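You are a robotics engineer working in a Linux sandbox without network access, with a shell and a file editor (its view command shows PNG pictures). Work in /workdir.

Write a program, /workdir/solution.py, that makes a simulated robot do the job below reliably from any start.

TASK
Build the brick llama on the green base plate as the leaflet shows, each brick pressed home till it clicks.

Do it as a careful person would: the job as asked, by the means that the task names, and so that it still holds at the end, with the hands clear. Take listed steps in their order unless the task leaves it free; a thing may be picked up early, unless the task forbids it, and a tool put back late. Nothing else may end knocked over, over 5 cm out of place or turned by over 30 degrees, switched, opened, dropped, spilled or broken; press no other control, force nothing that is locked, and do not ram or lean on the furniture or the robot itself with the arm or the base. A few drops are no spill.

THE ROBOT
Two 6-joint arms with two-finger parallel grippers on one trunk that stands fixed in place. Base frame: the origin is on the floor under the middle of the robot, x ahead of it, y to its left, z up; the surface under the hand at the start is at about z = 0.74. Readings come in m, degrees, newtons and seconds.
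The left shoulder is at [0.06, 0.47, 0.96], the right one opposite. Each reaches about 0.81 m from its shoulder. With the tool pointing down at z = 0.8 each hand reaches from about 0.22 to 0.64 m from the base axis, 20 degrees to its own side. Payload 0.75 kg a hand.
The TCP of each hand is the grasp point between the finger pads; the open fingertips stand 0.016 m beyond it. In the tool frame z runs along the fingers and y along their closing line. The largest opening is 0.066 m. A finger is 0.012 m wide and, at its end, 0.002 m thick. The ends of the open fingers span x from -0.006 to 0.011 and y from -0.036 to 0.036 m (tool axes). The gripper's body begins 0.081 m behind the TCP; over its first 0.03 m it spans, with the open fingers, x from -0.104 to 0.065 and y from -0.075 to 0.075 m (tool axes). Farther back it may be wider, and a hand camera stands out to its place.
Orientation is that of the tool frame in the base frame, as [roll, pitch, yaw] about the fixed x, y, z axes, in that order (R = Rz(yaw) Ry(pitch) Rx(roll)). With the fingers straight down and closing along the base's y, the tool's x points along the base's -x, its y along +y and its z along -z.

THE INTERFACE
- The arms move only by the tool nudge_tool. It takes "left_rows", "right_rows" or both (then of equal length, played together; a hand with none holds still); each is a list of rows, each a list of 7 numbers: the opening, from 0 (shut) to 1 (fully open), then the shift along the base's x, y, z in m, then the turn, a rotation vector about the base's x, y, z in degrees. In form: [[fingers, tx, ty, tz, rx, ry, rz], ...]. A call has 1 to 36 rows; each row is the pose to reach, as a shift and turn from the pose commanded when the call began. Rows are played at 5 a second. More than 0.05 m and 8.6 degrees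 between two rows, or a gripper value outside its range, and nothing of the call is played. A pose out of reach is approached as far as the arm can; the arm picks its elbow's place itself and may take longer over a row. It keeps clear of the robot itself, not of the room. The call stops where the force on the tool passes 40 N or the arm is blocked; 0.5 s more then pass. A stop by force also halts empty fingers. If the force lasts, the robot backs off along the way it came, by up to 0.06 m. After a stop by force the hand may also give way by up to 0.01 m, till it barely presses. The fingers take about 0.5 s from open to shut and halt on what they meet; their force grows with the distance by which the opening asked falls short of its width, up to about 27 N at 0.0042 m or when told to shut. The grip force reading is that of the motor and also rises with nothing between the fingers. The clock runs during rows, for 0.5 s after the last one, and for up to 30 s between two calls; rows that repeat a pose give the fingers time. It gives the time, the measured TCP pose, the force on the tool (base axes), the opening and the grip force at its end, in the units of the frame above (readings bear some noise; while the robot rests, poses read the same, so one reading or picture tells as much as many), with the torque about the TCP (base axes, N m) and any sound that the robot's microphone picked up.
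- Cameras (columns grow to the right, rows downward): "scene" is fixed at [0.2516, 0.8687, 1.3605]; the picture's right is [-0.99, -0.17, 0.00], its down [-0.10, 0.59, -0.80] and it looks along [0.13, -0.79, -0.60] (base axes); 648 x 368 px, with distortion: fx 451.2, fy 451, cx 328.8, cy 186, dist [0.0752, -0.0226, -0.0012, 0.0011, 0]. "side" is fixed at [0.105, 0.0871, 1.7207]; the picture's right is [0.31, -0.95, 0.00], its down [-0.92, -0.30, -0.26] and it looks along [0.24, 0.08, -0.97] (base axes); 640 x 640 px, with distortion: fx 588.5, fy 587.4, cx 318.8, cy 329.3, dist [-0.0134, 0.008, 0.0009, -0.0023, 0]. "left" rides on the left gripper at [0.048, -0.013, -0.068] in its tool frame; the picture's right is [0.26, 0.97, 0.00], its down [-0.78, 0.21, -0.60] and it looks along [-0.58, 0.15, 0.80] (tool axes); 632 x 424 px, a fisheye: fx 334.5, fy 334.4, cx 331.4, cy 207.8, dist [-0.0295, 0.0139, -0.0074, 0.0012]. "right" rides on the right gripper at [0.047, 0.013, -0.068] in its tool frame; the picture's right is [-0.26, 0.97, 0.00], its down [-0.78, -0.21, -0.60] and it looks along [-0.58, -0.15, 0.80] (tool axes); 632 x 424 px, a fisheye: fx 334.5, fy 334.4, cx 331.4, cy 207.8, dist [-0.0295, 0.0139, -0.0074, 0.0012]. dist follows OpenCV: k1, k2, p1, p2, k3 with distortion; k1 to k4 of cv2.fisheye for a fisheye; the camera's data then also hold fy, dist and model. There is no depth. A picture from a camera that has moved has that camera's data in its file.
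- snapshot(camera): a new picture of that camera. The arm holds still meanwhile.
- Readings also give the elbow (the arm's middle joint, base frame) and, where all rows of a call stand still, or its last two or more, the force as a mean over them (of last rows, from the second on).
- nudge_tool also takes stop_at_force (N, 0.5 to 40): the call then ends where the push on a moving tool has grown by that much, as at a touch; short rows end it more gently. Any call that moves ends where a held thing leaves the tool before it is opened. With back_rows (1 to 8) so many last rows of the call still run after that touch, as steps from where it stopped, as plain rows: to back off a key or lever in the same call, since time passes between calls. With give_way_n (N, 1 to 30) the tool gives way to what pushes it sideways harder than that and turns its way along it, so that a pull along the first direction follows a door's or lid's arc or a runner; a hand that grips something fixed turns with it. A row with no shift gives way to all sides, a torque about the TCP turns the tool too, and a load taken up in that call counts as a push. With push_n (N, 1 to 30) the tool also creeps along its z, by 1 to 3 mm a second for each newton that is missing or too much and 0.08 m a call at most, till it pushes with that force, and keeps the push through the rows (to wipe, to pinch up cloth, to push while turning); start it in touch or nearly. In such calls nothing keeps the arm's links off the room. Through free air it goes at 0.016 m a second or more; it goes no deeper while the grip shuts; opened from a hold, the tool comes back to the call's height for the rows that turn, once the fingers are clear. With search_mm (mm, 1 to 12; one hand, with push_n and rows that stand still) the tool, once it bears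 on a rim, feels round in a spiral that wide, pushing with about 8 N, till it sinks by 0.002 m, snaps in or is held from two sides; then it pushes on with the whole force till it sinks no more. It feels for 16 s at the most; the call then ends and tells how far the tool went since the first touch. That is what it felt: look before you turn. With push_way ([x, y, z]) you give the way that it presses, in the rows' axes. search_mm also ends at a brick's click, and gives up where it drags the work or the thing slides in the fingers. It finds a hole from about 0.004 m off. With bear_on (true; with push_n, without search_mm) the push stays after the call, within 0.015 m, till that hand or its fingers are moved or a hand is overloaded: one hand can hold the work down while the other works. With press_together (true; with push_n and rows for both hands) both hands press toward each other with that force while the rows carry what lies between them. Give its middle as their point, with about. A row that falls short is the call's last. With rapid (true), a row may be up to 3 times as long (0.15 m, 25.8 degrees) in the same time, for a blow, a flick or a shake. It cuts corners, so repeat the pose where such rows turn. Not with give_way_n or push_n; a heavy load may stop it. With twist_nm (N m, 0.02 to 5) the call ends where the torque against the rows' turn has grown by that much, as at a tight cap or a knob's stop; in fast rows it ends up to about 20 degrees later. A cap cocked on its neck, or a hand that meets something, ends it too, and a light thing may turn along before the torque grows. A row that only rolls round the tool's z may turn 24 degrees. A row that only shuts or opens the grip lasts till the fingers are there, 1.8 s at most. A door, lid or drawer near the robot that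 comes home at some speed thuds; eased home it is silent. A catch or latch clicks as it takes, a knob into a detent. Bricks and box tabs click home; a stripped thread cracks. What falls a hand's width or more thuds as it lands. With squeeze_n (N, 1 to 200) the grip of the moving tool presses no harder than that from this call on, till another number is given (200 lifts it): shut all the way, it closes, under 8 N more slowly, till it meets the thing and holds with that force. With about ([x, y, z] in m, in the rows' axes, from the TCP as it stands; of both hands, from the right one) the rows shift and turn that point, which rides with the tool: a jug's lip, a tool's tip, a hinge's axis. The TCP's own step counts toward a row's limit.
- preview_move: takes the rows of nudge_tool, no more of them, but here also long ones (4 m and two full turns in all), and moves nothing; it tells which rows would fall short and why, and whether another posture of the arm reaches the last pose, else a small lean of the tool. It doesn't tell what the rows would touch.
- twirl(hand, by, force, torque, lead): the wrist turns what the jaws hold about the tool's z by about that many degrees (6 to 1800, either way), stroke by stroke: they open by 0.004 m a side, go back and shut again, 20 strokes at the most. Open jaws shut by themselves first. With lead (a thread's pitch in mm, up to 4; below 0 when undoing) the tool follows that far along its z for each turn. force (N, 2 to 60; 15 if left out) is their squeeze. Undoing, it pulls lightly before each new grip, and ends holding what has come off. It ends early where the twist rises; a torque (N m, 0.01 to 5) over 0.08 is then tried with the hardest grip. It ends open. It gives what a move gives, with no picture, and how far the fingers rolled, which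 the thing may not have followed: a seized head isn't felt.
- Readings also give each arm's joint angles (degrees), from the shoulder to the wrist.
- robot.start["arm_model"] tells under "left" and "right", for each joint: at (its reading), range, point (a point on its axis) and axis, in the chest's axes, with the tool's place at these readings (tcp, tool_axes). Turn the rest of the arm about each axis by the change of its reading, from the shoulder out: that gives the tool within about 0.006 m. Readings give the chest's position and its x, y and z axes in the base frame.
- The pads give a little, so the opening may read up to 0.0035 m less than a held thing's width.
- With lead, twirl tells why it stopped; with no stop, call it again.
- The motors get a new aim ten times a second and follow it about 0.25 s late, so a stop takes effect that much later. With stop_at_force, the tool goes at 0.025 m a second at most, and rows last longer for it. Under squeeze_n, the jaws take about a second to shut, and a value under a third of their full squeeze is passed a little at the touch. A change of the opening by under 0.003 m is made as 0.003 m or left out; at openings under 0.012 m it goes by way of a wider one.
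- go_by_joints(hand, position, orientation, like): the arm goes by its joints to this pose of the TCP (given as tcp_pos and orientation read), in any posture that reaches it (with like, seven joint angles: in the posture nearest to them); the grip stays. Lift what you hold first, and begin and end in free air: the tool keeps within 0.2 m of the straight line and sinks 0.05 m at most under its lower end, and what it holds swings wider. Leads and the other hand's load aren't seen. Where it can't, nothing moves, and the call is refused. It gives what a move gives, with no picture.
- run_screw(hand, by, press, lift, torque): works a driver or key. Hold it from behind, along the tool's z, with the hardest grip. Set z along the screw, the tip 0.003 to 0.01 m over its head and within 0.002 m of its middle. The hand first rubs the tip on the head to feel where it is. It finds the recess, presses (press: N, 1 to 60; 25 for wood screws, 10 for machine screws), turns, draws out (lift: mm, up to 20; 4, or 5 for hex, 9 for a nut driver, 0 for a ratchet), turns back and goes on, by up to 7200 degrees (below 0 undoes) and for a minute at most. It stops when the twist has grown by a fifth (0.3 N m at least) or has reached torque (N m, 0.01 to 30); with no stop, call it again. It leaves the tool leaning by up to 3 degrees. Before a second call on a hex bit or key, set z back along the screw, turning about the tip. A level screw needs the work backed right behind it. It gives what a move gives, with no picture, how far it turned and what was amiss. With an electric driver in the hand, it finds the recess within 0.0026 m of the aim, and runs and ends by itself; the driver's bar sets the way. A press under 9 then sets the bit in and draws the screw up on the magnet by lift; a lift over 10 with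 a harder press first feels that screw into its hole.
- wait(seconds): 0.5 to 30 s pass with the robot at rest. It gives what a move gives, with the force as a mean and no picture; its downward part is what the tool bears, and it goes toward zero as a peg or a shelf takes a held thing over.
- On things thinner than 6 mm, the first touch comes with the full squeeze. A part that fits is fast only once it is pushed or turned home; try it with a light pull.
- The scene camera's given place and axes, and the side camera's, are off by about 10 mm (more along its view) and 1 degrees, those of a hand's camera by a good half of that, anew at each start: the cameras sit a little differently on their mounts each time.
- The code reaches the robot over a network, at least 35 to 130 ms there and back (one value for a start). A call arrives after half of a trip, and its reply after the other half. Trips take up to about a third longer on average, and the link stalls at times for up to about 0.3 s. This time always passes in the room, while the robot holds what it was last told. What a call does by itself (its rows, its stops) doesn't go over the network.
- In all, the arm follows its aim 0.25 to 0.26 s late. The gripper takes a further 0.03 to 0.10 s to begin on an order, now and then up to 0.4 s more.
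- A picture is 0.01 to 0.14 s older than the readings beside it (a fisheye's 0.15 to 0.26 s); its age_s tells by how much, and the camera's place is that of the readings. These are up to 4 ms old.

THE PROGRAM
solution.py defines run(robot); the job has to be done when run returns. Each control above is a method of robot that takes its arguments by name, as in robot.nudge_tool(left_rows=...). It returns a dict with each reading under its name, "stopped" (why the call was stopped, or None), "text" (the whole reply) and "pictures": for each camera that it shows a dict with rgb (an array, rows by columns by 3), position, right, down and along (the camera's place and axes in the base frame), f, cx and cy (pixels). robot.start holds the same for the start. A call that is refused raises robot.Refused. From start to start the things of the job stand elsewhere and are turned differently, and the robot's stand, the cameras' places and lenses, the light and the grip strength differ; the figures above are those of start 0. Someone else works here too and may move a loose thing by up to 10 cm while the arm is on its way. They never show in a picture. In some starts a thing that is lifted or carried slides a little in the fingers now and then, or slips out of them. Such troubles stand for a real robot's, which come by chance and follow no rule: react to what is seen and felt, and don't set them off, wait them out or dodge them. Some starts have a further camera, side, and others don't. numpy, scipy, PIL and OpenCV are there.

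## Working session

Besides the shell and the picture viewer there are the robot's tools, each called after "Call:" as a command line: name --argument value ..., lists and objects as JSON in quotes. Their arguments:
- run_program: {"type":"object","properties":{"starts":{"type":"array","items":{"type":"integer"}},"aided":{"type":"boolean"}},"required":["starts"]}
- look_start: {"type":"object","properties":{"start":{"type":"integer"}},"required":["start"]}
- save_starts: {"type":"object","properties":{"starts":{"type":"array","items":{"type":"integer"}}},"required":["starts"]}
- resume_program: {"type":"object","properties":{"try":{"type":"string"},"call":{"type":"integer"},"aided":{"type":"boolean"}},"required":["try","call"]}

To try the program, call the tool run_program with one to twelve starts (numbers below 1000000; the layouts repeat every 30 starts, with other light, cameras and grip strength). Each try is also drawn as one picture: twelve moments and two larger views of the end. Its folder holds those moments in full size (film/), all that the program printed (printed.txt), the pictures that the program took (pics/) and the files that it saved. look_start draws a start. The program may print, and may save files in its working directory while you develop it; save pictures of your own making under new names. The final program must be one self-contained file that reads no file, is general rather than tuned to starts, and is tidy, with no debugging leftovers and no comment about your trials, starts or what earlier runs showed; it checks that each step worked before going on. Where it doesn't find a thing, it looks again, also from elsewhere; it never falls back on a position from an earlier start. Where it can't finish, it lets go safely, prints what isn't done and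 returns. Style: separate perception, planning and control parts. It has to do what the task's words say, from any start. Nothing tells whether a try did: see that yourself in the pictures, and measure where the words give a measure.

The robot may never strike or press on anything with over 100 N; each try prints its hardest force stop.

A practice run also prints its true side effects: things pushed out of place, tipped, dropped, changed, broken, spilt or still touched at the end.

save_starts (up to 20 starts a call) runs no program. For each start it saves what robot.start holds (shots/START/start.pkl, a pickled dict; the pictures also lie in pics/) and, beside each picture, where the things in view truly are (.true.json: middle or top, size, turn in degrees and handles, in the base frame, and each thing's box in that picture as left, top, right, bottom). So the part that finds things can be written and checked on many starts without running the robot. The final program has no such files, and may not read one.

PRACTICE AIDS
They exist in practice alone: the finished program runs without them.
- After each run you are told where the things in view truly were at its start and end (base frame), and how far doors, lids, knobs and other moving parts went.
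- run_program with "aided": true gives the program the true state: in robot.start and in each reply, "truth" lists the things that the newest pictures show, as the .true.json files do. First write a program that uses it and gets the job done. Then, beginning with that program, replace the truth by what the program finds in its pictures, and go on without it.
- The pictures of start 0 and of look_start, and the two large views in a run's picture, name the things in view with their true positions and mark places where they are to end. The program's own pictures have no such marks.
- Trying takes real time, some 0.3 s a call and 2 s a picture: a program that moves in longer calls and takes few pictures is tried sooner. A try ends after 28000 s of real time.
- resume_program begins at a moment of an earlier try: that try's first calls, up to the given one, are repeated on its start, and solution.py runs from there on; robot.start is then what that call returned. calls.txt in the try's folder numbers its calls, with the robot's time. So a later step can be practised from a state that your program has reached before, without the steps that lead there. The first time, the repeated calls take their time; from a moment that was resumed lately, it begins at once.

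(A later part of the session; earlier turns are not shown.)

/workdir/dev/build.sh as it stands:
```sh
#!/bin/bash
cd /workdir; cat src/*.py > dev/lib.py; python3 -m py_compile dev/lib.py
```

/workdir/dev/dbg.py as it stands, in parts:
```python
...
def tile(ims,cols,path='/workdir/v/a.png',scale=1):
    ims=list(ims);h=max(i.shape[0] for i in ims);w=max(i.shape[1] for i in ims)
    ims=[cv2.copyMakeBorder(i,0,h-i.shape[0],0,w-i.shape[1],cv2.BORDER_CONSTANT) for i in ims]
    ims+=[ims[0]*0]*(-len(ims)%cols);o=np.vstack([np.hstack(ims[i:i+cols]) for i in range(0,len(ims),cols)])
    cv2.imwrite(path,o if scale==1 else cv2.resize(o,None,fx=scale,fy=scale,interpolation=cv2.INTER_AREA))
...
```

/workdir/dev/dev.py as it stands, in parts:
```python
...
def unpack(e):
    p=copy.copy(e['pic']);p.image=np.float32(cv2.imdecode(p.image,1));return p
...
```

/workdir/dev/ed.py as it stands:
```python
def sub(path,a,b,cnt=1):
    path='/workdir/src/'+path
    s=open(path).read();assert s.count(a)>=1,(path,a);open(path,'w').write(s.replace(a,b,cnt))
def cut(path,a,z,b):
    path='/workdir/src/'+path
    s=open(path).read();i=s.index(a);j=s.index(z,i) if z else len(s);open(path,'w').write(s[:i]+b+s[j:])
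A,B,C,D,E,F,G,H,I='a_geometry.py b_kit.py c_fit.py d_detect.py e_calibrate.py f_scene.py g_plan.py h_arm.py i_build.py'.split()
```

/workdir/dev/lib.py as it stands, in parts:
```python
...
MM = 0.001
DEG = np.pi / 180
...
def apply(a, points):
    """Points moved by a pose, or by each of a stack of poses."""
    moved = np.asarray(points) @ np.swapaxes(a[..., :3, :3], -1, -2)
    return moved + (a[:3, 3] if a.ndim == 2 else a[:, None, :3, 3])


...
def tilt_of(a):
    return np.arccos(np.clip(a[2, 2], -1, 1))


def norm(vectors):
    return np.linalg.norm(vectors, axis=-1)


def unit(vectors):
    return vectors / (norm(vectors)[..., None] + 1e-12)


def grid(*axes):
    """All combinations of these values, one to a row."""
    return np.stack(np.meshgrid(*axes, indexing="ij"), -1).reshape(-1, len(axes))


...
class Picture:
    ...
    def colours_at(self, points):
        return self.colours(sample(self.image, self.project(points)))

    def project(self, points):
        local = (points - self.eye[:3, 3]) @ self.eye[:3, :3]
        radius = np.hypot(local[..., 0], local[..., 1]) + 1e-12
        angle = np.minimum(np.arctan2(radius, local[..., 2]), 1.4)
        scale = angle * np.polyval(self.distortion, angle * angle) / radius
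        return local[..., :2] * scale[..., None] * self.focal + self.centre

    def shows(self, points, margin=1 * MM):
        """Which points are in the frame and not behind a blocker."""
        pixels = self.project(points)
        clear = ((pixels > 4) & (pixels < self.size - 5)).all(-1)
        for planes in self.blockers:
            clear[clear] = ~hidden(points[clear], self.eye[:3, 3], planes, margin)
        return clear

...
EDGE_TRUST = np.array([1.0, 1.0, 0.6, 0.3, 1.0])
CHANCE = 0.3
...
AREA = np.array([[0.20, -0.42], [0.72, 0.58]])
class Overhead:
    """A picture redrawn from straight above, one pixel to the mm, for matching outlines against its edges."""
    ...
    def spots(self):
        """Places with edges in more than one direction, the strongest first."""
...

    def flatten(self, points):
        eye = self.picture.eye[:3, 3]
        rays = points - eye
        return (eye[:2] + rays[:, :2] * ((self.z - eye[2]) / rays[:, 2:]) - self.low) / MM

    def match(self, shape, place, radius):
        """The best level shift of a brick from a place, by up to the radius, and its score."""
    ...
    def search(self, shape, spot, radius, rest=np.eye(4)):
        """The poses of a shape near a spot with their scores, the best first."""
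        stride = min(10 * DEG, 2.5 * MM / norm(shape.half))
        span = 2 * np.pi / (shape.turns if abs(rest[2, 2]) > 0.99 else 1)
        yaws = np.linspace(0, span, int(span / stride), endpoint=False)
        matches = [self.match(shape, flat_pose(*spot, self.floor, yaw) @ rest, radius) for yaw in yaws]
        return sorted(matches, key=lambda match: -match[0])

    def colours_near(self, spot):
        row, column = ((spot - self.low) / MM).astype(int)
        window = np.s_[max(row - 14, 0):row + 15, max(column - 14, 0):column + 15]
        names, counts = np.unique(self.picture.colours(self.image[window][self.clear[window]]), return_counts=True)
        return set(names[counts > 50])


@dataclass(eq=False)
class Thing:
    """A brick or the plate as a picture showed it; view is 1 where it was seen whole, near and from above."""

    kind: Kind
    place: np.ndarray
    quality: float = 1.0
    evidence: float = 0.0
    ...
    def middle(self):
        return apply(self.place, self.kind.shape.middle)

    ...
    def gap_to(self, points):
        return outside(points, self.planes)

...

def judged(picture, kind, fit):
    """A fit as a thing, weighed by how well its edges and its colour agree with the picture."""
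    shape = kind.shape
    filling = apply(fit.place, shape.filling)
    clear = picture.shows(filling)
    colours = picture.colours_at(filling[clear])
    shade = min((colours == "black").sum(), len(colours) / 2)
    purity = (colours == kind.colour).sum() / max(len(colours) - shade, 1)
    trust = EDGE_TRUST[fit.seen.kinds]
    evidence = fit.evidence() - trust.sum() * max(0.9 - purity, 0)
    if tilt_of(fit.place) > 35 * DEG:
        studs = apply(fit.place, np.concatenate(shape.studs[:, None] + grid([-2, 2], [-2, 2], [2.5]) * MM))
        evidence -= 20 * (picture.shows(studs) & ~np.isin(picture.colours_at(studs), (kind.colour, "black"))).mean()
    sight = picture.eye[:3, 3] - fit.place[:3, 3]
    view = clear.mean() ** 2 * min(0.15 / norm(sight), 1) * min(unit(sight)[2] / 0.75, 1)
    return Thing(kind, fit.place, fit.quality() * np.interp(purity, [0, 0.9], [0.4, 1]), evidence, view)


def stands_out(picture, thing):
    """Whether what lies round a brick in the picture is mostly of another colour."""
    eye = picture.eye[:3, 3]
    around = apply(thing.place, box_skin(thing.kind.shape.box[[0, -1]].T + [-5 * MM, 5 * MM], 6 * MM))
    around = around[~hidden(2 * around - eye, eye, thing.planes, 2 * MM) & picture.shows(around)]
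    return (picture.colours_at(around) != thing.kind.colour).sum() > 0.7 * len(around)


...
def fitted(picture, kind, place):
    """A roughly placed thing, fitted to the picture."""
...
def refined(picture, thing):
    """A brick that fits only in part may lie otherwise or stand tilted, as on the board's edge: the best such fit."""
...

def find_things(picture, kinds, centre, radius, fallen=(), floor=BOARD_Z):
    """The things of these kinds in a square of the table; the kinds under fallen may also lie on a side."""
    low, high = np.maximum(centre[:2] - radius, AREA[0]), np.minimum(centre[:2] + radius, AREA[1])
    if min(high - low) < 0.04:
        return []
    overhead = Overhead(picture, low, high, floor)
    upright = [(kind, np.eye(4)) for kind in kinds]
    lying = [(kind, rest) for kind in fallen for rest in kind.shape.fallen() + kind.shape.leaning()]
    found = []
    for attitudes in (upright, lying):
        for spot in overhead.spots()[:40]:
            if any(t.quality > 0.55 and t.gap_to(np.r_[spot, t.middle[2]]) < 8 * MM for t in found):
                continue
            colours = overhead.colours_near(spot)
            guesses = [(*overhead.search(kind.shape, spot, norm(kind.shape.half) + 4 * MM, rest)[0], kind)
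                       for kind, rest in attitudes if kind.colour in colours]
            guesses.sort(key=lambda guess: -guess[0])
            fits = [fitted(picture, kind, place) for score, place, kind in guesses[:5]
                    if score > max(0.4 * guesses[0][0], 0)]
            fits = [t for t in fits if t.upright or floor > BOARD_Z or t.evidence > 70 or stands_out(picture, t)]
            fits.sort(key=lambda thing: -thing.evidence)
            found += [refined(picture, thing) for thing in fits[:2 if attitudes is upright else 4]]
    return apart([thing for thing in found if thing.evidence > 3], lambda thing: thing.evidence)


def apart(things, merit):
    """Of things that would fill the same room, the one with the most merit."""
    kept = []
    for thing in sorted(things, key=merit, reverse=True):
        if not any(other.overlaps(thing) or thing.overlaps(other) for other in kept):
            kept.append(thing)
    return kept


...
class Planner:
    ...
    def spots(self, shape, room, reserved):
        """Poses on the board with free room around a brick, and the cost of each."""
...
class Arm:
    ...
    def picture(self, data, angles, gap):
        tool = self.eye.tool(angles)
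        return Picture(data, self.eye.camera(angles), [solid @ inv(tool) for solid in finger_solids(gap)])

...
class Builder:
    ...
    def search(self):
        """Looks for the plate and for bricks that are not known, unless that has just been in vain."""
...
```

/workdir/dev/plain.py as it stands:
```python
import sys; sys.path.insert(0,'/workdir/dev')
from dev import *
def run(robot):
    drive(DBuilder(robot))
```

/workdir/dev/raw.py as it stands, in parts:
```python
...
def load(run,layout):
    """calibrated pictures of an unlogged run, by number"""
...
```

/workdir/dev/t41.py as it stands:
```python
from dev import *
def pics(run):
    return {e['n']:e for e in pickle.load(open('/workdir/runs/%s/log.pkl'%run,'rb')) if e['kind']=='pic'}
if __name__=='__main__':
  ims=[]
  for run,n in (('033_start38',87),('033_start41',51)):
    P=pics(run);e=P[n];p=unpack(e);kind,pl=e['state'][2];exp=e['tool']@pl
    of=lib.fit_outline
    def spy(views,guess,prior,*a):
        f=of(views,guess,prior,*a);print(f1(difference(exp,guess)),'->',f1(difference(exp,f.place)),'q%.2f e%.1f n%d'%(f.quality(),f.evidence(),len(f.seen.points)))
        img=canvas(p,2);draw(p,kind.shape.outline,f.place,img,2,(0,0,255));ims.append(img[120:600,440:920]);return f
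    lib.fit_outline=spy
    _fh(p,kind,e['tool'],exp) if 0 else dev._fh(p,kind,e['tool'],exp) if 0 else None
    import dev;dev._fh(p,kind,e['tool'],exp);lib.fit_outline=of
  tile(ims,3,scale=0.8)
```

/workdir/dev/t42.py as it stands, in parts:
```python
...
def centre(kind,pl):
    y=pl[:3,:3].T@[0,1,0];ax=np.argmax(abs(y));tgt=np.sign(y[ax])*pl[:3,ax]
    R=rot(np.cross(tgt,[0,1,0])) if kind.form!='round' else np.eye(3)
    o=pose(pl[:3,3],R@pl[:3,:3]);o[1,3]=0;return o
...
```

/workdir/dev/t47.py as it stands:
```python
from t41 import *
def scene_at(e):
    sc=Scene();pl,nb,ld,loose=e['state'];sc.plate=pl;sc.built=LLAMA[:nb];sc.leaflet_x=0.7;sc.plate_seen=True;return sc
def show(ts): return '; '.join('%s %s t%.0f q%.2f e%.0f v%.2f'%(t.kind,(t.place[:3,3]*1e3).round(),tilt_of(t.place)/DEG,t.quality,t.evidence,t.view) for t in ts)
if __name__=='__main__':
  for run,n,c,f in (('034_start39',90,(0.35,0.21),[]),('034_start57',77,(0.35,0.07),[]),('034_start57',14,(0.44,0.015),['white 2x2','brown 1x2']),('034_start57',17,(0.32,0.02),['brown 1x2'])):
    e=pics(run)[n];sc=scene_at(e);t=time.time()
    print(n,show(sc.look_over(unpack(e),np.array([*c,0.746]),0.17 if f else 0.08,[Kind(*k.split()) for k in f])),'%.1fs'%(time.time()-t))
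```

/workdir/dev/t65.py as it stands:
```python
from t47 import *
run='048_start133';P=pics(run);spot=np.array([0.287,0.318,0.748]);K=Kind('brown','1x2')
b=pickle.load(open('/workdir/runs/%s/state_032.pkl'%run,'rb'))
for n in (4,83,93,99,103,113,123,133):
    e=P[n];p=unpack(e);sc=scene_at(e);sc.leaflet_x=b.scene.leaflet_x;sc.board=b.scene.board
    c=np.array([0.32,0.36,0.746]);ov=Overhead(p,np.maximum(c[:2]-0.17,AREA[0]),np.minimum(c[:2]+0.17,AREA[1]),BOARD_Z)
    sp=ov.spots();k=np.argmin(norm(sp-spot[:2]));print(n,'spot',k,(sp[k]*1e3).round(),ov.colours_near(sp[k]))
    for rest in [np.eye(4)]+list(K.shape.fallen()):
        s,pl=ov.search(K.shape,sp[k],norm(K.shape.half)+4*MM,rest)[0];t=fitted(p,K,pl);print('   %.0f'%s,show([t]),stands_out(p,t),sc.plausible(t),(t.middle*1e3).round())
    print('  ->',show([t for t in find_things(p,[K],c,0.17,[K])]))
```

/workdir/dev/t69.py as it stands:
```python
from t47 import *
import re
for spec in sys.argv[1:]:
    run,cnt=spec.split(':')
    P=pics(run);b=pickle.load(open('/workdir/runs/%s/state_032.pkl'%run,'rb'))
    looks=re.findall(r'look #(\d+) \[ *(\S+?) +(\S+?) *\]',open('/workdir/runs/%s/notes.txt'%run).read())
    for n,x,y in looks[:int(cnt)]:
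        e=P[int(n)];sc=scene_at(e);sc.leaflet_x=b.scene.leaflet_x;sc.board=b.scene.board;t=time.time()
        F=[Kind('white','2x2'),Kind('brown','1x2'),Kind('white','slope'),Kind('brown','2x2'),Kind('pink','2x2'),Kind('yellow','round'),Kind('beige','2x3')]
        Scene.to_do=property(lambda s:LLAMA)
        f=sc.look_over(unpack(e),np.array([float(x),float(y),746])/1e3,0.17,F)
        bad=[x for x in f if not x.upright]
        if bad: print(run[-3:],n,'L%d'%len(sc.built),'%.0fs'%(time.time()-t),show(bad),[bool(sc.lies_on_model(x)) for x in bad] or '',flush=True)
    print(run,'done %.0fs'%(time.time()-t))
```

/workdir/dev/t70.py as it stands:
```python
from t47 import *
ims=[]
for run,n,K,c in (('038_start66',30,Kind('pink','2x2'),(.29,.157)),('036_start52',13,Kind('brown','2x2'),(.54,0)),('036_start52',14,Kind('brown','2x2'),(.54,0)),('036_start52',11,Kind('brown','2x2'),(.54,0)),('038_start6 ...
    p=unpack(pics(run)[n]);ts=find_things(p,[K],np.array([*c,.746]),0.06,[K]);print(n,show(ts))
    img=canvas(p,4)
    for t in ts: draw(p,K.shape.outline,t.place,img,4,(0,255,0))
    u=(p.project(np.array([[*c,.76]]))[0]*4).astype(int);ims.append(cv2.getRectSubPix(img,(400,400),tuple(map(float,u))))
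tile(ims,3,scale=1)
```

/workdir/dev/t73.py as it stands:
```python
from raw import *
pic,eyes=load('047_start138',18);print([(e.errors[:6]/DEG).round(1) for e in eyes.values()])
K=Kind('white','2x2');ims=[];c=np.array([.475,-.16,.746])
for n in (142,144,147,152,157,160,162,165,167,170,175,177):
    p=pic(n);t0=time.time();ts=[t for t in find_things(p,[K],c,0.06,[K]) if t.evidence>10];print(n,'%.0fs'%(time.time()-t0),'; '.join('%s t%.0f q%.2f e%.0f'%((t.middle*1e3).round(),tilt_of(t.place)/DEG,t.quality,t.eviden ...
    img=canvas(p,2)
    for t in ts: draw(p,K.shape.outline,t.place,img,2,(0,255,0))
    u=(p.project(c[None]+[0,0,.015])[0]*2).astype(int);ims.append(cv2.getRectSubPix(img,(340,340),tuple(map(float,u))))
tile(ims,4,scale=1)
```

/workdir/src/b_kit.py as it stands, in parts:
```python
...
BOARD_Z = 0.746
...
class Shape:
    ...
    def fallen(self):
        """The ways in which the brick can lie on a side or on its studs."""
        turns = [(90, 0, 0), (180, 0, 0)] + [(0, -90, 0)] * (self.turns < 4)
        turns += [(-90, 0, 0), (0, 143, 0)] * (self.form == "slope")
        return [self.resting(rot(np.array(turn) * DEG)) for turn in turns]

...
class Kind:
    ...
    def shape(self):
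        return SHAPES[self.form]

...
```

```bash
cd /workdir/dev && python3 - <<'E'
from ed import *
cut(D,'def find_things(','def apart(','''def find_things(picture, kinds, centre, radius, fallen=(), floor=BOARD_Z):
    """The things of these kinds in a square of the table; the kinds under fallen may also lie on a side or lean."""
    low, high = np.maximum(centre[:2] - radius, AREA[0]), np.minimum(centre[:2] + radius, AREA[1])
    if min(high - low) < 0.04:
        return []
    overhead = Overhead(picture, low, high, floor)
    upright = [(kind, np.eye(4)) for kind in kinds]
    lying = [(kind, rest) for kind in fallen for rest in kind.shape.fallen()]
    leaning = [(kind, rest) for kind in fallen for rest in kind.shape.leaning() if floor == BOARD_Z]
    found = []
    for attitudes, refinements, least_evidence in ((upright, 2, 3), (lying, 4, 3), (leaning, 1, 55)):
        for spot in overhead.spots()[:40]:
            settled = [t for t in found if t.quality > 0.55 and (t.upright or attitudes is lying)]
            if any(t.gap_to(np.r_[spot, t.middle[2]]) < 8 * MM for t in settled):
                continue
            fits = [fitted(picture, kind, place) for kind, place in overhead.guesses(attitudes, spot)]
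            fits = [t for t in fits if t.upright or floor > BOARD_Z or t.evidence > 70 or stands_out(picture, t)]
            fits = [refined(picture, t) for t in sorted(fits, key=lambda t: -t.evidence)[:refinements]]
            found += [t for t in fits if t.evidence > least_evidence]
    return apart(found, lambda thing: thing.evidence)


''')
sub(D,'''        return set(names[counts > 50])
''','''        return set(names[counts > 50])

    def guesses(self, attitudes, spot):
        """Of attitudes (kind, rest), those that match best near a spot, as (kind, place)."""
        colours = self.colours_near(spot)
        matches = [(*self.search(kind.shape, spot, norm(kind.shape.half) + 4 * MM, rest)[0], kind)
                   for kind, rest in attitudes if kind.colour in colours]
        matches.sort(key=lambda match: -match[0])
        return [(kind, place) for score, place, kind in matches[:5] if score > max(0.4 * matches[0][0], 0)]
''')
E
sh build.sh; python3 t73.py | cut -c1-50;  python3 t65.py | grep -- '->'
```

```text
[array([-0.8, -0. , -0.2,  3.4, -1. , -1.5]), arra
142 2s [ 487. -155.  766.] t135 q0.79 e72; [ 495. 
144 1s [ 486. -156.  765.] t135 q0.71 e71; [ 495. 
147 1s [ 487. -156.  766.] t135 q0.76 e76; [ 495. 
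152 0s [ 494. -189.  757.] t0 q0.74 e62
157 1s [ 487. -155.  765.] t135 q0.82 e75; [ 496. 
160 1s [ 487. -156.  765.] t135 q0.77 e76; [ 496. 
162 2s [ 486. -155.  766.] t135 q0.78 e73; [ 495. 
165 1s [ 488. -155.  766.] t135 q0.84 e80; [ 497. 
167 1s [ 494. -190.  756.] t0 q0.79 e48
170 1s [ 487. -156.  766.] t135 q0.76 e76; [ 495. 
175 1s [ 487. -156.  765.] t135 q0.77 e75; [ 495. 
177 2s [ 486. -155.  766.] t136 q0.78 e73; [ 495. 
  -> brown 1x2 [275. 308. 749.] t90 q0.58 e25 v0.65
  -> brown 1x2 [275. 308. 749.] t92 q0.64 e29 v0.65
  -> brown 1x2 [269. 328. 756.] t95 q0.56 e31 v0.68
  -> 
  -> brown 1x2 [275. 308. 751.] t91 q0.60 e27 v0.66
  -> brown 1x2 [274. 308. 749.] t92 q0.60 e28 v0.65
  -> brown 1x2 [275. 308. 751.] t96 q0.63 e31 v0.66
  -> brown 1x2 [275. 308. 750.] t90 q0.61 e30 v0.66
```

```bash
cd /workdir/dev && (OMP_NUM_THREADS=1 timeout 570 python3 t69.py 048_start133:18 036_start33:6 > /tmp/a.txt 2>&1 &) ; OMP_NUM_THREADS=1 timeout 570 python3 t69.py  036_start52:6 046_start125:6 > /tmp/b.txt 2>&1; sleep 5; cat /tmp/a.txt /tmp/b.txt | cut -c1-250; cd ..; cp dev/plain.py solution.py
```

```text
133 83 L12 16s brown 1x2 [275. 308. 749.] t91 q0.68 e36 v0.65 [False]
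t52 7 L1 22s brown 2x2 [512.  78. 768.] t179 q0.80 e80 v0.65; white slope [434. 271. 762.] t145 q0.49 e29 v0.43 [False, False]
t52 10 L1 25s brown 2x2 [541.  -0. 760.] t90 q0.59 e55 v0.66 [False]
t52 11 L1 31s brown 2x2 [541.  -1. 760.] t89 q0.53 e40 v0.68 [False]
t52 12 L1 46s brown 2x2 [540.  -1. 761.] t90 q0.66 e61 v0.60 [False]
t52 13 L1 45s brown 2x2 [540.  -1. 762.] t89 q0.77 e79 v0.45 [False]
t52 14 L1 36s brown 2x2 [542.   0. 760.] t90 q0.84 e92 v0.42 [False]
036_start52 done 36s
125 2 L0 29s brown 2x2 [468. 204. 763.] t178 q0.48 e28 v0.31 [False]
046_start125 done 42s
```

Call:
run_program --starts '[163,193,168,145]'

```text
start 163: the program ran to its end; ended at 868 s after 388 calls; force stops 0; side effects: none; picture: runs/052_start163/film.png
truly, at the start (base frame, m): green base plate middle [0.361, 0.072, 0.751], turned -28.0 degrees; brown two-by-two brick middle [0.308, -0.067, 0.758], turned -55.0 degrees; brown two-by-two brick middle [0.381, -0.062, 0.758], turned 32.0 degrees; white two-by-two brick middle [0.506, -0.016, 0.758], turned -36.0 degrees; white two-by-two brick middle [0.283, -0.199, 0.758], turned -157.0 degrees; white two-by-six brick middle [0.531, 0.279, 0.758], turned 39.0 degrees; white two-by-two sloped brick middle [0.339, 0.31, 0.755], turned -90.0 degrees; red two-by-two brick middle [0.482, 0.1, 0.758], turned -122.0 degrees; white two-by-three brick middle [0.458, -0.137, 0.758], turned -68.0 degrees; yellow round brick middle [0.563, -0.152, 0.758], turned -111.0 degrees; pink two-by-two brick middle [0.369, 0.258, 0.758], turned 83.0 degrees; white two-by-two brick middle [0.398, -0.115, 0.758], turned -3.0 degrees; beige two-by-three brick middle [0.546, 0.079, 0.758], turned -95.0 degrees; white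 two-by-two sloped brick middle [0.559, 0.198, 0.758], turned -39.0 degrees; brown one-by-two brick middle [0.287, 0.318, 0.748], turned 148.0 degrees; tennis ball middle [0.464, 0.427, 0.778], turned 124.0 degrees
truly, at the end (base frame, m): green base plate middle [0.362, 0.076, 0.751], turned -27.0 degrees; brown two-by-two brick middle [0.348, 0.084, 0.764], turned -27.0 degrees; brown two-by-two brick middle [0.405, 0.055, 0.764], turned 63.0 degrees; white two-by-two brick middle [0.333, 0.091, 0.86], turned 153.0 degrees; white two-by-two brick middle [0.405, 0.055, 0.783], turned 153.0 degrees; white two-by-six brick middle [0.376, 0.069, 0.803], turned -27.0 degrees; white two-by-two sloped brick middle [0.405, 0.054, 0.822], turned -27.0 degrees; red two-by-two brick middle [0.376, 0.069, 0.822], turned -117.0 degrees; white two-by-three brick middle [0.34, 0.087, 0.822], turned 153.0 degrees; yellow round brick middle [0.376, 0.069, 0.841], turned -117.0 degrees; pink two-by-two brick middle [0.333, 0.091, 0.841], turned 63.0 degrees; white two-by-two brick middle [0.348, 0.084, 0.783], turned -27.0 degrees; beige two-by-three brick middle [0.326, 0.094, 0.879], turned 153.0 degrees; white two-by-two sloped brick middle [0.319, 0.098, 0.899], turned 153.0 degrees; brown one-by-two brick middle [0.34, 0.087, 0.899], turned -117.0 degrees; tennis ball middle [0.464, 0.427, 0.778], turned 124.0 degrees
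moves 17 pics 102 pops 1 looks 7 real 1114
DONE 14

start 193: the program ran to its end; ended at 989 s after 414 calls; force stops 0; side effects: none; picture: runs/052_start193/film.png
truly, at the start (base frame, m): green base plate middle [0.361, 0.072, 0.751], turned -28.0 degrees; brown two-by-two brick middle [0.308, -0.067, 0.758], turned -55.0 degrees; brown two-by-two brick middle [0.381, -0.062, 0.758], turned 32.0 degrees; white two-by-two brick middle [0.506, -0.016, 0.758], turned -36.0 degrees; white two-by-two brick middle [0.283, -0.199, 0.758], turned -157.0 degrees; white two-by-six brick middle [0.531, 0.279, 0.758], turned 39.0 degrees; white two-by-two sloped brick middle [0.339, 0.31, 0.755], turned -90.0 degrees; red two-by-two brick middle [0.482, 0.1, 0.758], turned -122.0 degrees; white two-by-three brick middle [0.458, -0.137, 0.758], turned -68.0 degrees; yellow round brick middle [0.563, -0.152, 0.758], turned -111.0 degrees; pink two-by-two brick middle [0.369, 0.258, 0.758], turned 83.0 degrees; white two-by-two brick middle [0.398, -0.115, 0.758], turned -3.0 degrees; beige two-by-three brick middle [0.546, 0.079, 0.758], turned -95.0 degrees; white two-by-two sloped brick middle [0.559, 0.198, 0.758], turned -39.0 degrees; brown one-by-two brick middle [0.287, 0.318, 0.748], turned 148.0 degrees; tennis ball middle [0.464, 0.427, 0.778], turned 124.0 degrees
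truly, at the end (base frame, m): green base plate middle [0.356, 0.073, 0.751], turned -28.0 degrees; brown two-by-two brick middle [0.342, 0.08, 0.764], turned -28.0 degrees; brown two-by-two brick middle [0.399, 0.051, 0.764], turned 62.0 degrees; white two-by-two brick middle [0.327, 0.088, 0.86], turned -28.0 degrees; white two-by-two brick middle [0.399, 0.051, 0.783], turned 152.0 degrees; white two-by-six brick middle [0.37, 0.066, 0.803], turned -28.0 degrees; white two-by-two sloped brick middle [0.399, 0.051, 0.822], turned -27.0 degrees; red two-by-two brick middle [0.37, 0.066, 0.822], turned -117.0 degrees; white two-by-three brick middle [0.335, 0.084, 0.822], turned 152.0 degrees; yellow round brick middle [0.37, 0.066, 0.841], turned -27.0 degrees; pink two-by-two brick middle [0.327, 0.088, 0.841], turned 62.0 degrees; white two-by-two brick middle [0.342, 0.08, 0.783], turned -28.0 degrees; beige two-by-three brick middle [0.32, 0.092, 0.879], turned 152.0 degrees; white two-by-two sloped brick middle [0.313, 0.096, 0.898], turned 152.0 degrees; brown one-by-two brick middle [0.334, 0.084, 0.899], turned 63.0 degrees; tennis ball middle [0.464, 0.427, 0.778], turned 124.0 degrees
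moves 17 pics 114 pops 0 looks 18 real 1201
Mishap: the yellow round cannot be brought to its seat as it is held.
DONE 14

start 168: the program ran to its end; ended at 1048 s after 427 calls; force stops 0; side effects: none; picture: runs/052_start168/film.png
truly, at the start (base frame, m): green base plate middle [0.558, 0.091, 0.751], turned -179.0 degrees; brown two-by-two brick middle [0.316, 0.067, 0.758], turned 73.0 degrees; brown two-by-two brick middle [0.376, -0.189, 0.758], turned -102.0 degrees; white two-by-two brick middle [0.491, -0.193, 0.758], turned 70.0 degrees; white two-by-two brick middle [0.31, -0.052, 0.758], turned 43.0 degrees; white two-by-six brick middle [0.582, 0.019, 0.758], turned -6.0 degrees; white two-by-two sloped brick middle [0.327, 0.01, 0.758], turned 48.0 degrees; red two-by-two brick middle [0.483, 0.201, 0.758], turned 34.0 degrees; white two-by-three brick middle [0.576, -0.106, 0.758], turned -137.0 degrees; yellow round brick middle [0.385, 0.106, 0.758], turned 107.0 degrees; pink two-by-two brick middle [0.581, 0.238, 0.758], turned -69.0 degrees; white two-by-two brick middle [0.329, 0.14, 0.758], turned 54.0 degrees; beige two-by-three brick middle [0.501, -0.003, 0.758], turned -97.0 degrees; white two-by-two sloped brick middle [0.421, 0.189, 0.758], turned 61.0 degrees; brown one-by-two brick middle [0.577, 0.181, 0.758], turned 100.0 degrees
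truly, at the end (base frame, m): green base plate middle [0.426, -0.081, 0.751], turned 149.0 degrees; brown two-by-two brick middle [0.412, -0.073, 0.764], turned -121.0 degrees; brown two-by-two brick middle [0.467, -0.106, 0.764], turned -121.0 degrees; white two-by-two brick middle [0.412, -0.073, 0.783], turned 59.0 degrees; white two-by-two brick middle [0.467, -0.106, 0.783], turned 59.0 degrees; white two-by-six brick middle [0.44, -0.089, 0.803], turned 149.0 degrees; white two-by-two sloped brick middle [0.467, -0.106, 0.822], turned -31.0 degrees; red two-by-two brick middle [0.44, -0.089, 0.822], turned 149.0 degrees; white two-by-three brick middle [0.405, -0.069, 0.822], turned -31.0 degrees; yellow round brick middle [0.439, -0.089, 0.841], turned -121.0 degrees; pink two-by-two brick middle [0.398, -0.065, 0.841], turned 59.0 degrees; white two-by-two brick middle [0.398, -0.065, 0.86], turned -121.0 degrees; beige two-by-three brick middle [0.391, -0.061, 0.879], turned -31.0 degrees; white two-by-two sloped brick middle [0.384, -0.057, 0.898], turned 149.0 degrees; brown one-by-two brick middle [0.405, -0.069, 0.899], turned -120.0 degrees; folded teal t-shirt middle [0.455, -0.39, 0.771], turned -89.0 degrees
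truly, parts that move: linen box right latch turns from 0 (shut) to 120 (open) degrees: 118 at the start, 118 to 118 on the way, 118 at the end
moves 25 pics 99 pops 0 looks 3 real 1209
DONE 14

start 145: the program ran to its end; ended at 879 s after 430 calls; force stops 0; side effects: none; picture: runs/052_start145/film.png
truly, at the start (base frame, m): green base plate middle [0.439, 0.016, 0.751], turned -174.0 degrees; brown two-by-two brick middle [0.588, -0.049, 0.758], turned -143.0 degrees; brown two-by-two brick middle [0.463, -0.155, 0.758], turned 12.0 degrees; white two-by-two brick middle [0.428, 0.134, 0.758], turned 86.0 degrees; white two-by-two brick middle [0.353, -0.062, 0.758], turned 178.0 degrees; white two-by-six brick middle [0.475, 0.216, 0.758], turned 46.0 degrees; white two-by-two sloped brick middle [0.32, 0.317, 0.755], turned 101.0 degrees; red two-by-two brick middle [0.61, 0.213, 0.758], turned -140.0 degrees; white two-by-three brick middle [0.594, -0.159, 0.758], turned 33.0 degrees; yellow round brick middle [0.304, 0.082, 0.758], turned -22.0 degrees; pink two-by-two brick middle [0.301, 0.149, 0.758], turned 117.0 degrees; white two-by-two brick middle [0.443, 0.303, 0.758], turned 12.0 degrees; beige two-by-three brick middle [0.318, -0.146, 0.758], turned -159.0 degrees; white two-by-two sloped brick middle [0.522, 0.112, 0.758], turned -160.0 degrees; brown one-by-two brick middle [0.327, 0.22, 0.758], turned 141.0 degrees; tennis ball middle [0.461, 0.422, 0.778], turned 112.0 degrees
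truly, at the end (base frame, m): green base plate middle [0.387, 0.038, 0.751], turned -165.0 degrees; brown two-by-two brick middle [0.433, 0.051, 0.764], turned -165.0 degrees; brown two-by-two brick middle [0.372, 0.034, 0.764], turned 105.0 degrees; white two-by-two brick middle [0.372, 0.034, 0.783], turned 15.0 degrees; white two-by-two brick middle [0.356, 0.03, 0.86], turned 105.0 degrees; white two-by-six brick middle [0.403, 0.043, 0.802], turned 15.0 degrees; white two-by-two sloped brick middle [0.433, 0.051, 0.822], turned 15.0 degrees; red two-by-two brick middle [0.403, 0.043, 0.822], turned -164.0 degrees; white two-by-three brick middle [0.364, 0.032, 0.822], turned 15.0 degrees; yellow round brick middle [0.403, 0.043, 0.841], turned -74.0 degrees; pink two-by-two brick middle [0.356, 0.03, 0.841], turned 105.0 degrees; white two-by-two brick middle [0.433, 0.051, 0.783], turned -75.0 degrees; beige two-by-three brick middle [0.349, 0.028, 0.879], turned -165.0 degrees; white two-by-two sloped brick middle [0.341, 0.026, 0.899], turned -165.0 degrees; brown one-by-two brick middle [0.364, 0.032, 0.899], turned 105.0 degrees; tennis ball middle [0.461, 0.422, 0.778], turned 112.0 degrees
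moves 16 pics 125 pops 0 looks 2 real 1163
DONE 14
```

```bash
cd /workdir && cp dev/lib.py solution.py; grep -v '^  #\|press \|heard: click' runs/052_start163/notes.txt | cut -c1-150 | head -40; echo; grep -v 'press \|heard: click' runs/052_start193/notes.txt | grep -v '^  #' | cut -c1-150 | head -60
```

```text
cal [ 1.52  0.12  0.24 -3.62 -1.18  1.59]   0.37   0.46   0.28   0.02  -0.01  -0.02
cal [ 2.06 -0.38  0.44 -4.43  1.65 -4.57]   0.21   0.76   0.72  -0.26  -0.03  -0.21
misfit ---- leaflet 0.660 missing ['brown 1x2'] n 13 plate (array([357.84,  72.55, 745.92]), np.float64(152.70243566316958))
sweep c32 missing ['brown 1x2'] True
  look #1 [ 320. -150.] missing ['brown 1x2'] True
  look #2 [320.  20.] missing ['brown 1x2'] True
  look #3 [320. 190.] missing ['brown 1x2'] True
  look #4 [320. 360.] missing ['brown 1x2'] True
c42 t165 r406 left brown 1x2 stage lean 24 skew 0 [276. 308.] -> [352. 183.] head 59
sweep c52 missing ['brown 1x2'] True
  look #7 [352. 183.] missing ['brown 1x2'] True
c54 t202 r450 left brown 2x2 step 0 lean 8 skew 0 [307. -68.] -> [344.  80.] head -27
c74 t241 r488 left brown 2x2 step 1 lean 16 skew 0 [380. -62.] -> [401.  52.] head -27
c92 t273 r521 right white 2x2 step 2 lean 16 skew 0 [ 282. -199.] -> [399.  53.] head 63
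c111 t313 r559 right white 2x2 step 3 lean 16 skew 0 [ 397. -113.] -> [343.  78.] head 63
    held #30 q0.74 moved 0.0 -2.4 4.3 -3.4 -0.1 0.0
c149 t369 r627 left white 2x6 step 4 lean 0 skew 0 [525. 281.] -> [372.  65.] head -27
c168 t408 r663 left red 2x2 step 5 lean 0 skew 0 [481. 102.] -> [374.  67.] head -27
c186 t440 r695 left white slope step 6 lean 0 skew 0 [334. 308.] -> [402.  53.] head -27
c209 t483 r741 right white 2x3 stage lean 0 skew 0 [ 458. -138.] -> [335. -30.] head -90
    held #55 q0.71 moved 0.2 0.3 -3.7 0.1 0.6 0.0
c221 t517 r771 left white 2x3 step 7 lean 8 skew 0 [335. -30.] -> [338.  87.] head -27
    held #57 q0.65 moved -1.6 -0.3 -1.7 -0.1 4.2 0.2
c240 t558 r813 right yellow round step 8 lean 16 skew 0 [ 563. -151.] -> [373.  68.] head 63
c261 t602 r850 left pink 2x2 step 9 lean 0 skew 0 [364. 259.] -> [331.  88.] head -27
c280 t641 r885 right white 2x2 stage lean 24 skew 0 [504. -14.] -> [320. -15.] head 120
c291 t672 r908 left white 2x2 step 10 lean 0 skew 0 [320. -15.] -> [330.  91.] head -27
c317 t724 r959 left beige 2x3 step 11 lean -16 skew 0 [543.  82.] -> [323.  94.] head -27
c342 t772 r1013 left brown 1x2 step 12 lean 0 skew 0 [352. 184.] -> [338.  87.] head -27
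c364 t813 r1060 left white slope step 13 lean 0 skew 0 [555. 201.] -> [315.  98.] head 153
  look #101 [358.  77.] missing [] True
  look #102 [358.  77.] missing [] True
DONE 14

cal [ 1.62 -0.03  0.4  -3.56 -0.99  1.7 ]   0.33   0.56   0.87  -0.18   0.12   0.07
cal [ 1.93 -0.38  0.45 -4.39  1.57 -4.74]  -0.10   0.58   0.88  -0.23   0.02  -0.10
misfit ---- leaflet 0.660 missing ['brown 1x2'] n 14 plate (array([357.  ,  71.63, 746.05]), np.float64(152.52171552214924))
sweep c32 missing ['brown 1x2'] True
  look #1 [ 320. -150.] missing ['brown 1x2'] True
  look #2 [320.  20.] missing ['brown 1x2'] True
  look #3 [320. 190.] missing ['brown 1x2'] True
  look #4 [320. 360.] missing ['brown 1x2'] True
  look #5 [ 490. -150.] missing ['brown 1x2'] True
  look #6 [490.  20.] missing ['brown 1x2'] True
  look #7 [490. 190.] missing ['brown 1x2'] True
  look #8 [490. 360.] missing ['brown 1x2'] True
c52 t211 r464 left brown 2x2 step 0 lean 8 skew 0 [306. -68.] -> [343.  79.] head -27
c70 t248 r500 left brown 2x2 step 1 lean 16 skew 0 [378. -61.] -> [400.  50.] head -27
c90 t284 r538 right white 2x2 step 2 lean 16 skew 0 [ 281. -200.] -> [400.  51.] head 63
c123 t345 r600 right white 2x2 step 3 lean 16 skew 0 [ 396. -114.] -> [343.  75.] head 63
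c145 t386 r643 left white 2x6 step 4 lean 0 skew 0 [526. 280.] -> [372.  61.] head -27
c166 t429 r682 left red 2x2 step 5 lean 0 skew 0 [479. 101.] -> [372.  62.] head -27
c191 t472 r729 left white slope step 6 lean 0 skew 0 [334. 307.] -> [400.  48.] head -27
    held #53 q0.64 moved -0.6 0.1 -2.8 0.1 3.0 0.2
c211 t510 r771 right white 2x3 stage lean 0 skew 0 [ 456. -138.] -> [320. -30.] head 0
c222 t542 r797 left white 2x3 step 7 lean 0 skew 0 [320. -30.] -> [336.  80.] head -27
c241 t583 r837 right yellow round step 8 lean 16 skew 0 [ 561. -151.] -> [371.  62.] head 63
    held #66 q0.53 moved 1.0 -1.0 2.6 -0.2 -3.1 -0.6
Mishap: the yellow round cannot be brought to its seat as it is held.
c259 t628 r874 left yellow round step 8 lean 8 skew 0 [365. -45.] -> [371.  61.] head -27
c278 t669 r907 left pink 2x2 step 9 lean 0 skew 0 [364. 260.] -> [328.  84.] head -27
c296 t703 r939 right white 2x2 step 10 lean 16 skew 0 [503. -16.] -> [328.  84.] head 63
    held #80 q0.69 moved 0.3 -1.8 0.8 0.1 0.2 -0.0
c315 t744 r977 left beige 2x3 step 11 lean -16 skew 0 [542.  81.] -> [321.  86.] head -27
sweep c343 missing ['brown 1x2'] True
  look #93 [321.  86.] missing ['brown 1x2'] True
  look #94 [321.  86.] missing ['brown 1x2'] True
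  look #95 [320.  20.] missing ['brown 1x2'] True
  look #96 [320. 190.] missing ['brown 1x2'] True
  look #97 [490.  20.] missing ['brown 1x2'] True
  look #98 [490. 190.] missing ['brown 1x2'] True
  look #99 [ 320. -150.] missing ['brown 1x2'] True
  look #100 [320. 360.] missing ['brown 1x2'] True
c361 t862 r1094 left brown 1x2 stage lean 48 skew 0 [275. 308.] -> [350. 210.] head 118
c372 t894 r1121 left brown 1x2 step 12 lean 0 skew 0 [350. 210.] -> [331.  82.] head -27
c390 t932 r1155 left white slope step 13 lean 0 skew 0 [554. 199.] -> [309.  95.] head 153
  look #113 [352.  72.] missing [] True
  look #114 [352.  72.] missing [] True
DONE 14
```

```bash
cd /workdir/dev && sed -e "s/run='048_start133'/run='052_start193'/; s/for n in (4,83,93,99,103,113,123,133)/for n in (3,4,96,100)/" t65.py > t65b.py && python3 t65b.py; python3 - <<'E'
from t47 import *
b=pickle.load(open('/workdir/runs/052_start193/state_032.pkl','rb'));print(show(b.scene.loose).replace('; ','\n'))
P=pics('052_start193');ims=[];spot=np.array([.281,.317,.748])
for n in (3,4,96,100):
    p=unpack(P[n]);u=p.project(spot[None])[0];im=cv2.getRectSubPix(np.uint8(p.image[...,::-1]),(90,90),tuple(map(float,u)));ims.append(cv2.resize(im,None,fx=3,fy=3,interpolation=cv2.INTER_CUBIC))
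tile(ims,4,scale=1)
E
```

```text
3 spot 4 [309. 294.] {np.str_('white'), np.str_('board')}
   4 brown 1x2 [290. 314. 747.] t0 q0.23 e-14 v0.10 True False [290. 314. 757.]
   12 brown 1x2 [317. 306. 753.] t90 q0.13 e-119 v0.62 True False [326. 306. 753.]
   5 brown 1x2 [323. 302. 770.] t175 q0.10 e-115 v0.66 True False [323. 303. 760.]
   13 brown 1x2 [298. 306. 764.] t91 q0.11 e-125 v0.65 True False [308. 306. 764.]
  -> brown 1x2 [482. 403. 745.] t13 q0.33 e4 v0.33
4 spot 0 [308. 313.] {np.str_('white'), np.str_('brown'), np.str_('board')}
   10 brown 1x2 [326. 311. 748.] t4 q0.17 e-83 v0.70 True False [325. 311. 758.]
   19 brown 1x2 [317. 310. 754.] t90 q0.16 e-109 v0.72 True False [327. 310. 754.]
   11 brown 1x2 [324. 312. 768.] t178 q0.14 e-105 v0.77 True False [324. 311. 759.]
   14 brown 1x2 [297. 313. 763.] t88 q0.17 e-83 v0.76 True False [307. 313. 763.]
  -> 
96 spot 5 [248. 258.] {np.str_('white')}
   0 brown 1x2 [269. 279. 746.] t0 q0.03 e-26 v0.00 True False [269. 279. 756.]
   1 brown 1x2 [234. 265. 754.] t89 q0.04 e-145 v0.61 True False [232. 275. 754.]
   3 brown 1x2 [233. 265. 769.] t178 q0.09 e-117 v0.64 True False [233. 265. 760.]
   1 brown 1x2 [240. 244. 762.] t89 q0.07 e-121 v0.65 True False [250. 245. 762.]
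  -> 
100 spot 2 [301. 313.] {np.str_('white'), np.str_('brown'), np.str_('board')}
   6 brown 1x2 [282. 320. 746.] t2 q0.16 e-14 v0.69 True False [282. 320. 755.]
   13 brown 1x2 [287. 327. 751.] t92 q0.43 e15 v0.71 True False [282. 319. 750.]
   8 brown 1x2 [279. 320. 769.] t179 q0.23 e-6 v0.77 True False [279. 320. 759.]
   10 brown 1x2 [299. 315. 761.] t90 q0.08 e-134 v0.74 True False [308. 315. 761.]
  -> brown 1x2 [275. 308. 749.] t92 q0.66 e32 v0.69
white 2x6 [526. 280. 747.] t0 q0.71 e161 v0.61
white 2x3 [ 456. -136.  747.] t1 q0.75 e100 v0.69
beige 2x3 [542.  80. 746.] t0 q0.75 e102 v0.61
white 2x2 [ 396. -115.  747.] t0 q0.81 e72 v0.73
pink 2x2 [363. 259. 748.] t2 q0.69 e67 v0.66
brown 2x2 [305. -68. 745.] t0 q0.73 e74 v0.59
red 2x2 [478. 100. 745.] t0 q0.73 e74 v0.58
brown 2x2 [378. -62. 745.] t0 q0.67 e65 v0.65
white 2x2 [502. -15. 747.] t1 q0.68 e66 v0.61
yellow round [ 561. -150.  745.] t1 q0.68 e61 v0.66
white slope [554. 200. 747.] t0 q0.70 e57 v0.66
white slope [334. 307. 744.] t15 q0.63 e46 v0.66
white 2x2 [ 282. -201.  745.] t0 q0.60 e52 v0.48
white 2x6 [236.  69. 762.] t18 q0.43 e19 v0.13
```

View /workdir/v/a.png

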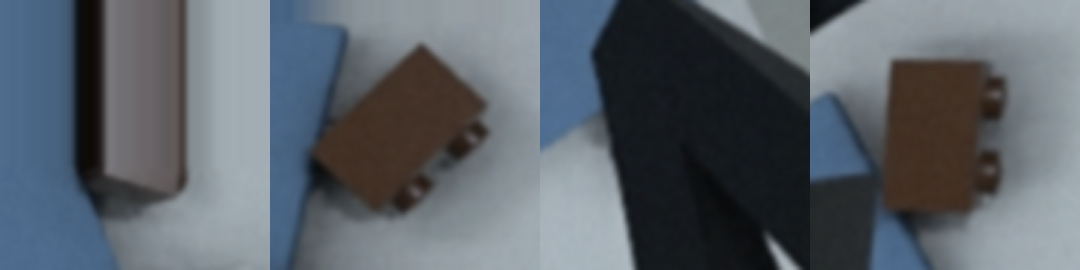

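```bash
cd /workdir/dev && python3 - <<'E'
from ed import *
sub(D,'''    def flatten(self, points):
''','''    def patches(self, colour):
        """The middles of patches of a colour that are about as large as a brick."""
        mask = (self.clear & (self.picture.colours(self.image) == colour)).astype(np.uint8)
        _, _, stats, middles = cv2.connectedComponentsWithStats(cv2.morphologyEx(mask, cv2.MORPH_OPEN, np.ones((5, 5))))
        areas = stats[:, cv2.CC_STAT_AREA]
        return self.low + middles[(200 < areas) & (areas < 4500), ::-1] * MM

    def flatten(self, points):
''')
sub(D,'''    found = []
    for attitudes, refinements''','''    spots = [spot for kind in dict.fromkeys(fallen) for spot in overhead.patches(kind.colour)] + [*overhead.spots()[:40]]
    found = []
    for attitudes, refinements''')
sub(D,"for spot in overhead.spots()[:40]:\n            settled","for spot in spots:\n            settled")
sub(D,"    spots = [spot for kind in dict.fromkeys(fallen) for spot in overhead.patches(kind.colour)] + [*overhead.spots()[:40]]\n","    spots = np.concatenate([*map(overhead.patches, sorted({kind.colour for kind in fallen})), overhead.spots()[:40]])\n")
E
sh build.sh; python3 t65b.py | grep -- '->';python3 t65.py | grep -- '->'; python3 t73.py | cut -c1-50 | head -5; awk 'length>120' lib.py
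```

```text
  -> brown 1x2 [482. 403. 745.] t13 q0.33 e4 v0.33
  -> brown 1x2 [275. 308. 748.] t90 q0.54 e21 v0.70
  -> 
  -> brown 1x2 [269. 327. 762.] t91 q0.66 e42 v0.75
  -> brown 1x2 [275. 308. 749.] t90 q0.58 e25 v0.65
  -> brown 1x2 [268. 327. 756.] t91 q0.60 e36 v0.68
  -> brown 1x2 [269. 328. 756.] t95 q0.56 e31 v0.68
  -> 
  -> brown 1x2 [275. 308. 751.] t91 q0.60 e27 v0.66
  -> brown 1x2 [268. 327. 756.] t91 q0.61 e38 v0.68
  -> brown 1x2 [275. 308. 751.] t96 q0.63 e31 v0.66
  -> brown 1x2 [275. 308. 750.] t90 q0.62 e31 v0.66
[array([-0.8, -0. , -0.2,  3.4, -1. , -1.5]), arra
142 3s [ 487. -155.  766.] t135 q0.79 e72; [ 495. 
144 1s [ 486. -156.  765.] t135 q0.71 e71; [ 495. 
147 1s [ 487. -156.  766.] t135 q0.76 e76; [ 495. 
152 1s [ 494. -189.  757.] t0 q0.74 e62
```

```bash
cd /workdir/dev && python3 - <<'E'
from ed import *
sub(D,'''    trust = EDGE_TRUST[fit.seen.kinds]
    evidence = fit.evidence() - trust.sum() * max(0.9 - purity, 0)
    if tilt_of(fit.place) > 35 * DEG:
        studs = apply(fit.place, np.concatenate(shape.studs[:, None] + grid([-2, 2], [-2, 2], [2.5]) * MM))
        evidence -= 20 * (picture.shows(studs) & ~np.isin(picture.colours_at(studs), (kind.colour, "black"))).mean()
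''','''    evidence = fit.evidence() if tilt_of(fit.place) < 35 * DEG else fallen_evidence(picture, kind, fit)
    evidence -= EDGE_TRUST[fit.seen.kinds].sum() * max(0.9 - purity, 0)
''')
sub(D,'''def judged(''','''def fallen_evidence(picture, kind, fit):
    """The evidence of a fit in which edges that lie on one another count once, and studs of the wrong colour tell."""
    sights = unit(apply(fit.place, fit.seen.points) - picture.eye[:3, 3]) * norm((fit.place - picture.eye)[:3, 3])
    crowds = KDTree(sights).query_ball_point(sights, 1.1 * MM, return_length=True)
    studs = apply(fit.place, np.concatenate(kind.shape.studs[:, None] + grid([-2, 2], [-2, 2], [2.5]) * MM))
    foreign = picture.shows(studs) & ~np.isin(picture.colours_at(studs), (kind.colour, "black"))
    return 1.3 * EDGE_TRUST[fit.seen.kinds] @ ((fit.agreement - CHANCE) / crowds) - 20 * foreign.mean()


def judged(''')
E
sh build.sh; python3 t65b.py | grep -- '->';python3 t65.py | grep -- '->'; python3 t73.py | cut -c1-50; python3 t70.py
```

```text
  -> brown 1x2 [472. 393. 768.] t177 q0.37 e5 v0.34
  -> brown 1x2 [275. 308. 748.] t90 q0.54 e22 v0.70
  -> 
  -> brown 1x2 [275. 308. 749.] t91 q0.68 e26 v0.69
  -> brown 1x2 [275. 308. 749.] t90 q0.58 e26 v0.65
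  -> brown 1x2 [275. 308. 749.] t92 q0.64 e26 v0.65
  -> brown 1x2 [275. 308. 749.] t90 q0.62 e27 v0.66
  -> 
  -> brown 1x2 [275. 308. 751.] t91 q0.60 e27 v0.66
  -> brown 1x2 [275. 308. 749.] t91 q0.66 e27 v0.65
  -> brown 1x2 [274. 308. 751.] t96 q0.62 e24 v0.66
  -> brown 1x2 [275. 308. 752.] t92 q0.61 e28 v0.67
[array([-0.8, -0. , -0.2,  3.4, -1. , -1.5]), arra
142 3s [ 487. -155.  766.] t135 q0.79 e89; [ 495. 
144 1s [ 486. -156.  765.] t135 q0.71 e63; [ 495. 
147 1s [ 487. -156.  766.] t135 q0.76 e94; [ 495. 
152 1s [ 494. -189.  757.] t0 q0.74 e62
157 1s [ 487. -155.  765.] t135 q0.82 e88; [ 496. 
160 1s [ 487. -156.  765.] t135 q0.77 e96; [ 496. 
162 3s [ 486. -155.  766.] t135 q0.78 e88; [ 495. 
165 1s [ 488. -155.  766.] t135 q0.84 e99; [ 497. 
167 1s [ 494. -190.  756.] t1 q0.79 e48
170 1s [ 487. -156.  766.] t135 q0.76 e92; [ 495. 
175 1s [ 487. -156.  765.] t135 q0.77 e95; [ 495. 
177 3s [ 486. -155.  766.] t136 q0.78 e88; [ 495. 
30 pink 2x2 [284. 160. 747.] t0 q0.72 e73 v0.52
13 brown 2x2 [541.  -1. 761.] t89 q0.77 e50 v0.45
14 brown 2x2 [541.   0. 760.] t90 q0.84 e57 v0.42
11 brown 2x2 [541.  -1. 760.] t89 q0.53 e49 v0.68
32 white 2x2 [507. 100. 760.] t91 q0.45 e27 v0.70; white 2x2 [464.  67. 755.] t14 q0.43 e20 v0.71
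35 white 2x2 [467. 151. 762.] t88 q0.47 e36 v0.57; white 2x2 [439. 114. 747.] t13 q0.31 e3 v0.56
```

```bash
cd /workdir/dev && (OMP_NUM_THREADS=1 timeout 1500 python3 t69.py 048_start133:18 036_start33:10 039_start72:8 044_start114:8 > /tmp/a.txt 2>&1 &) ; OMP_NUM_THREADS=1 timeout 1500 python3 t69.py  036_start52:6 046_start125:6 038_start67:10 035_start54:8 > /tmp/b.txt 2>&1; while pgrep -f t69.py >/dev/null; do sleep 3; done; cat /tmp/a.txt /tmp/b.txt | cut -c1-250
```

```text
Still running in the background as job /tmp/bash_jobs.1000/9fb0da041b81 (pid 12836).
```

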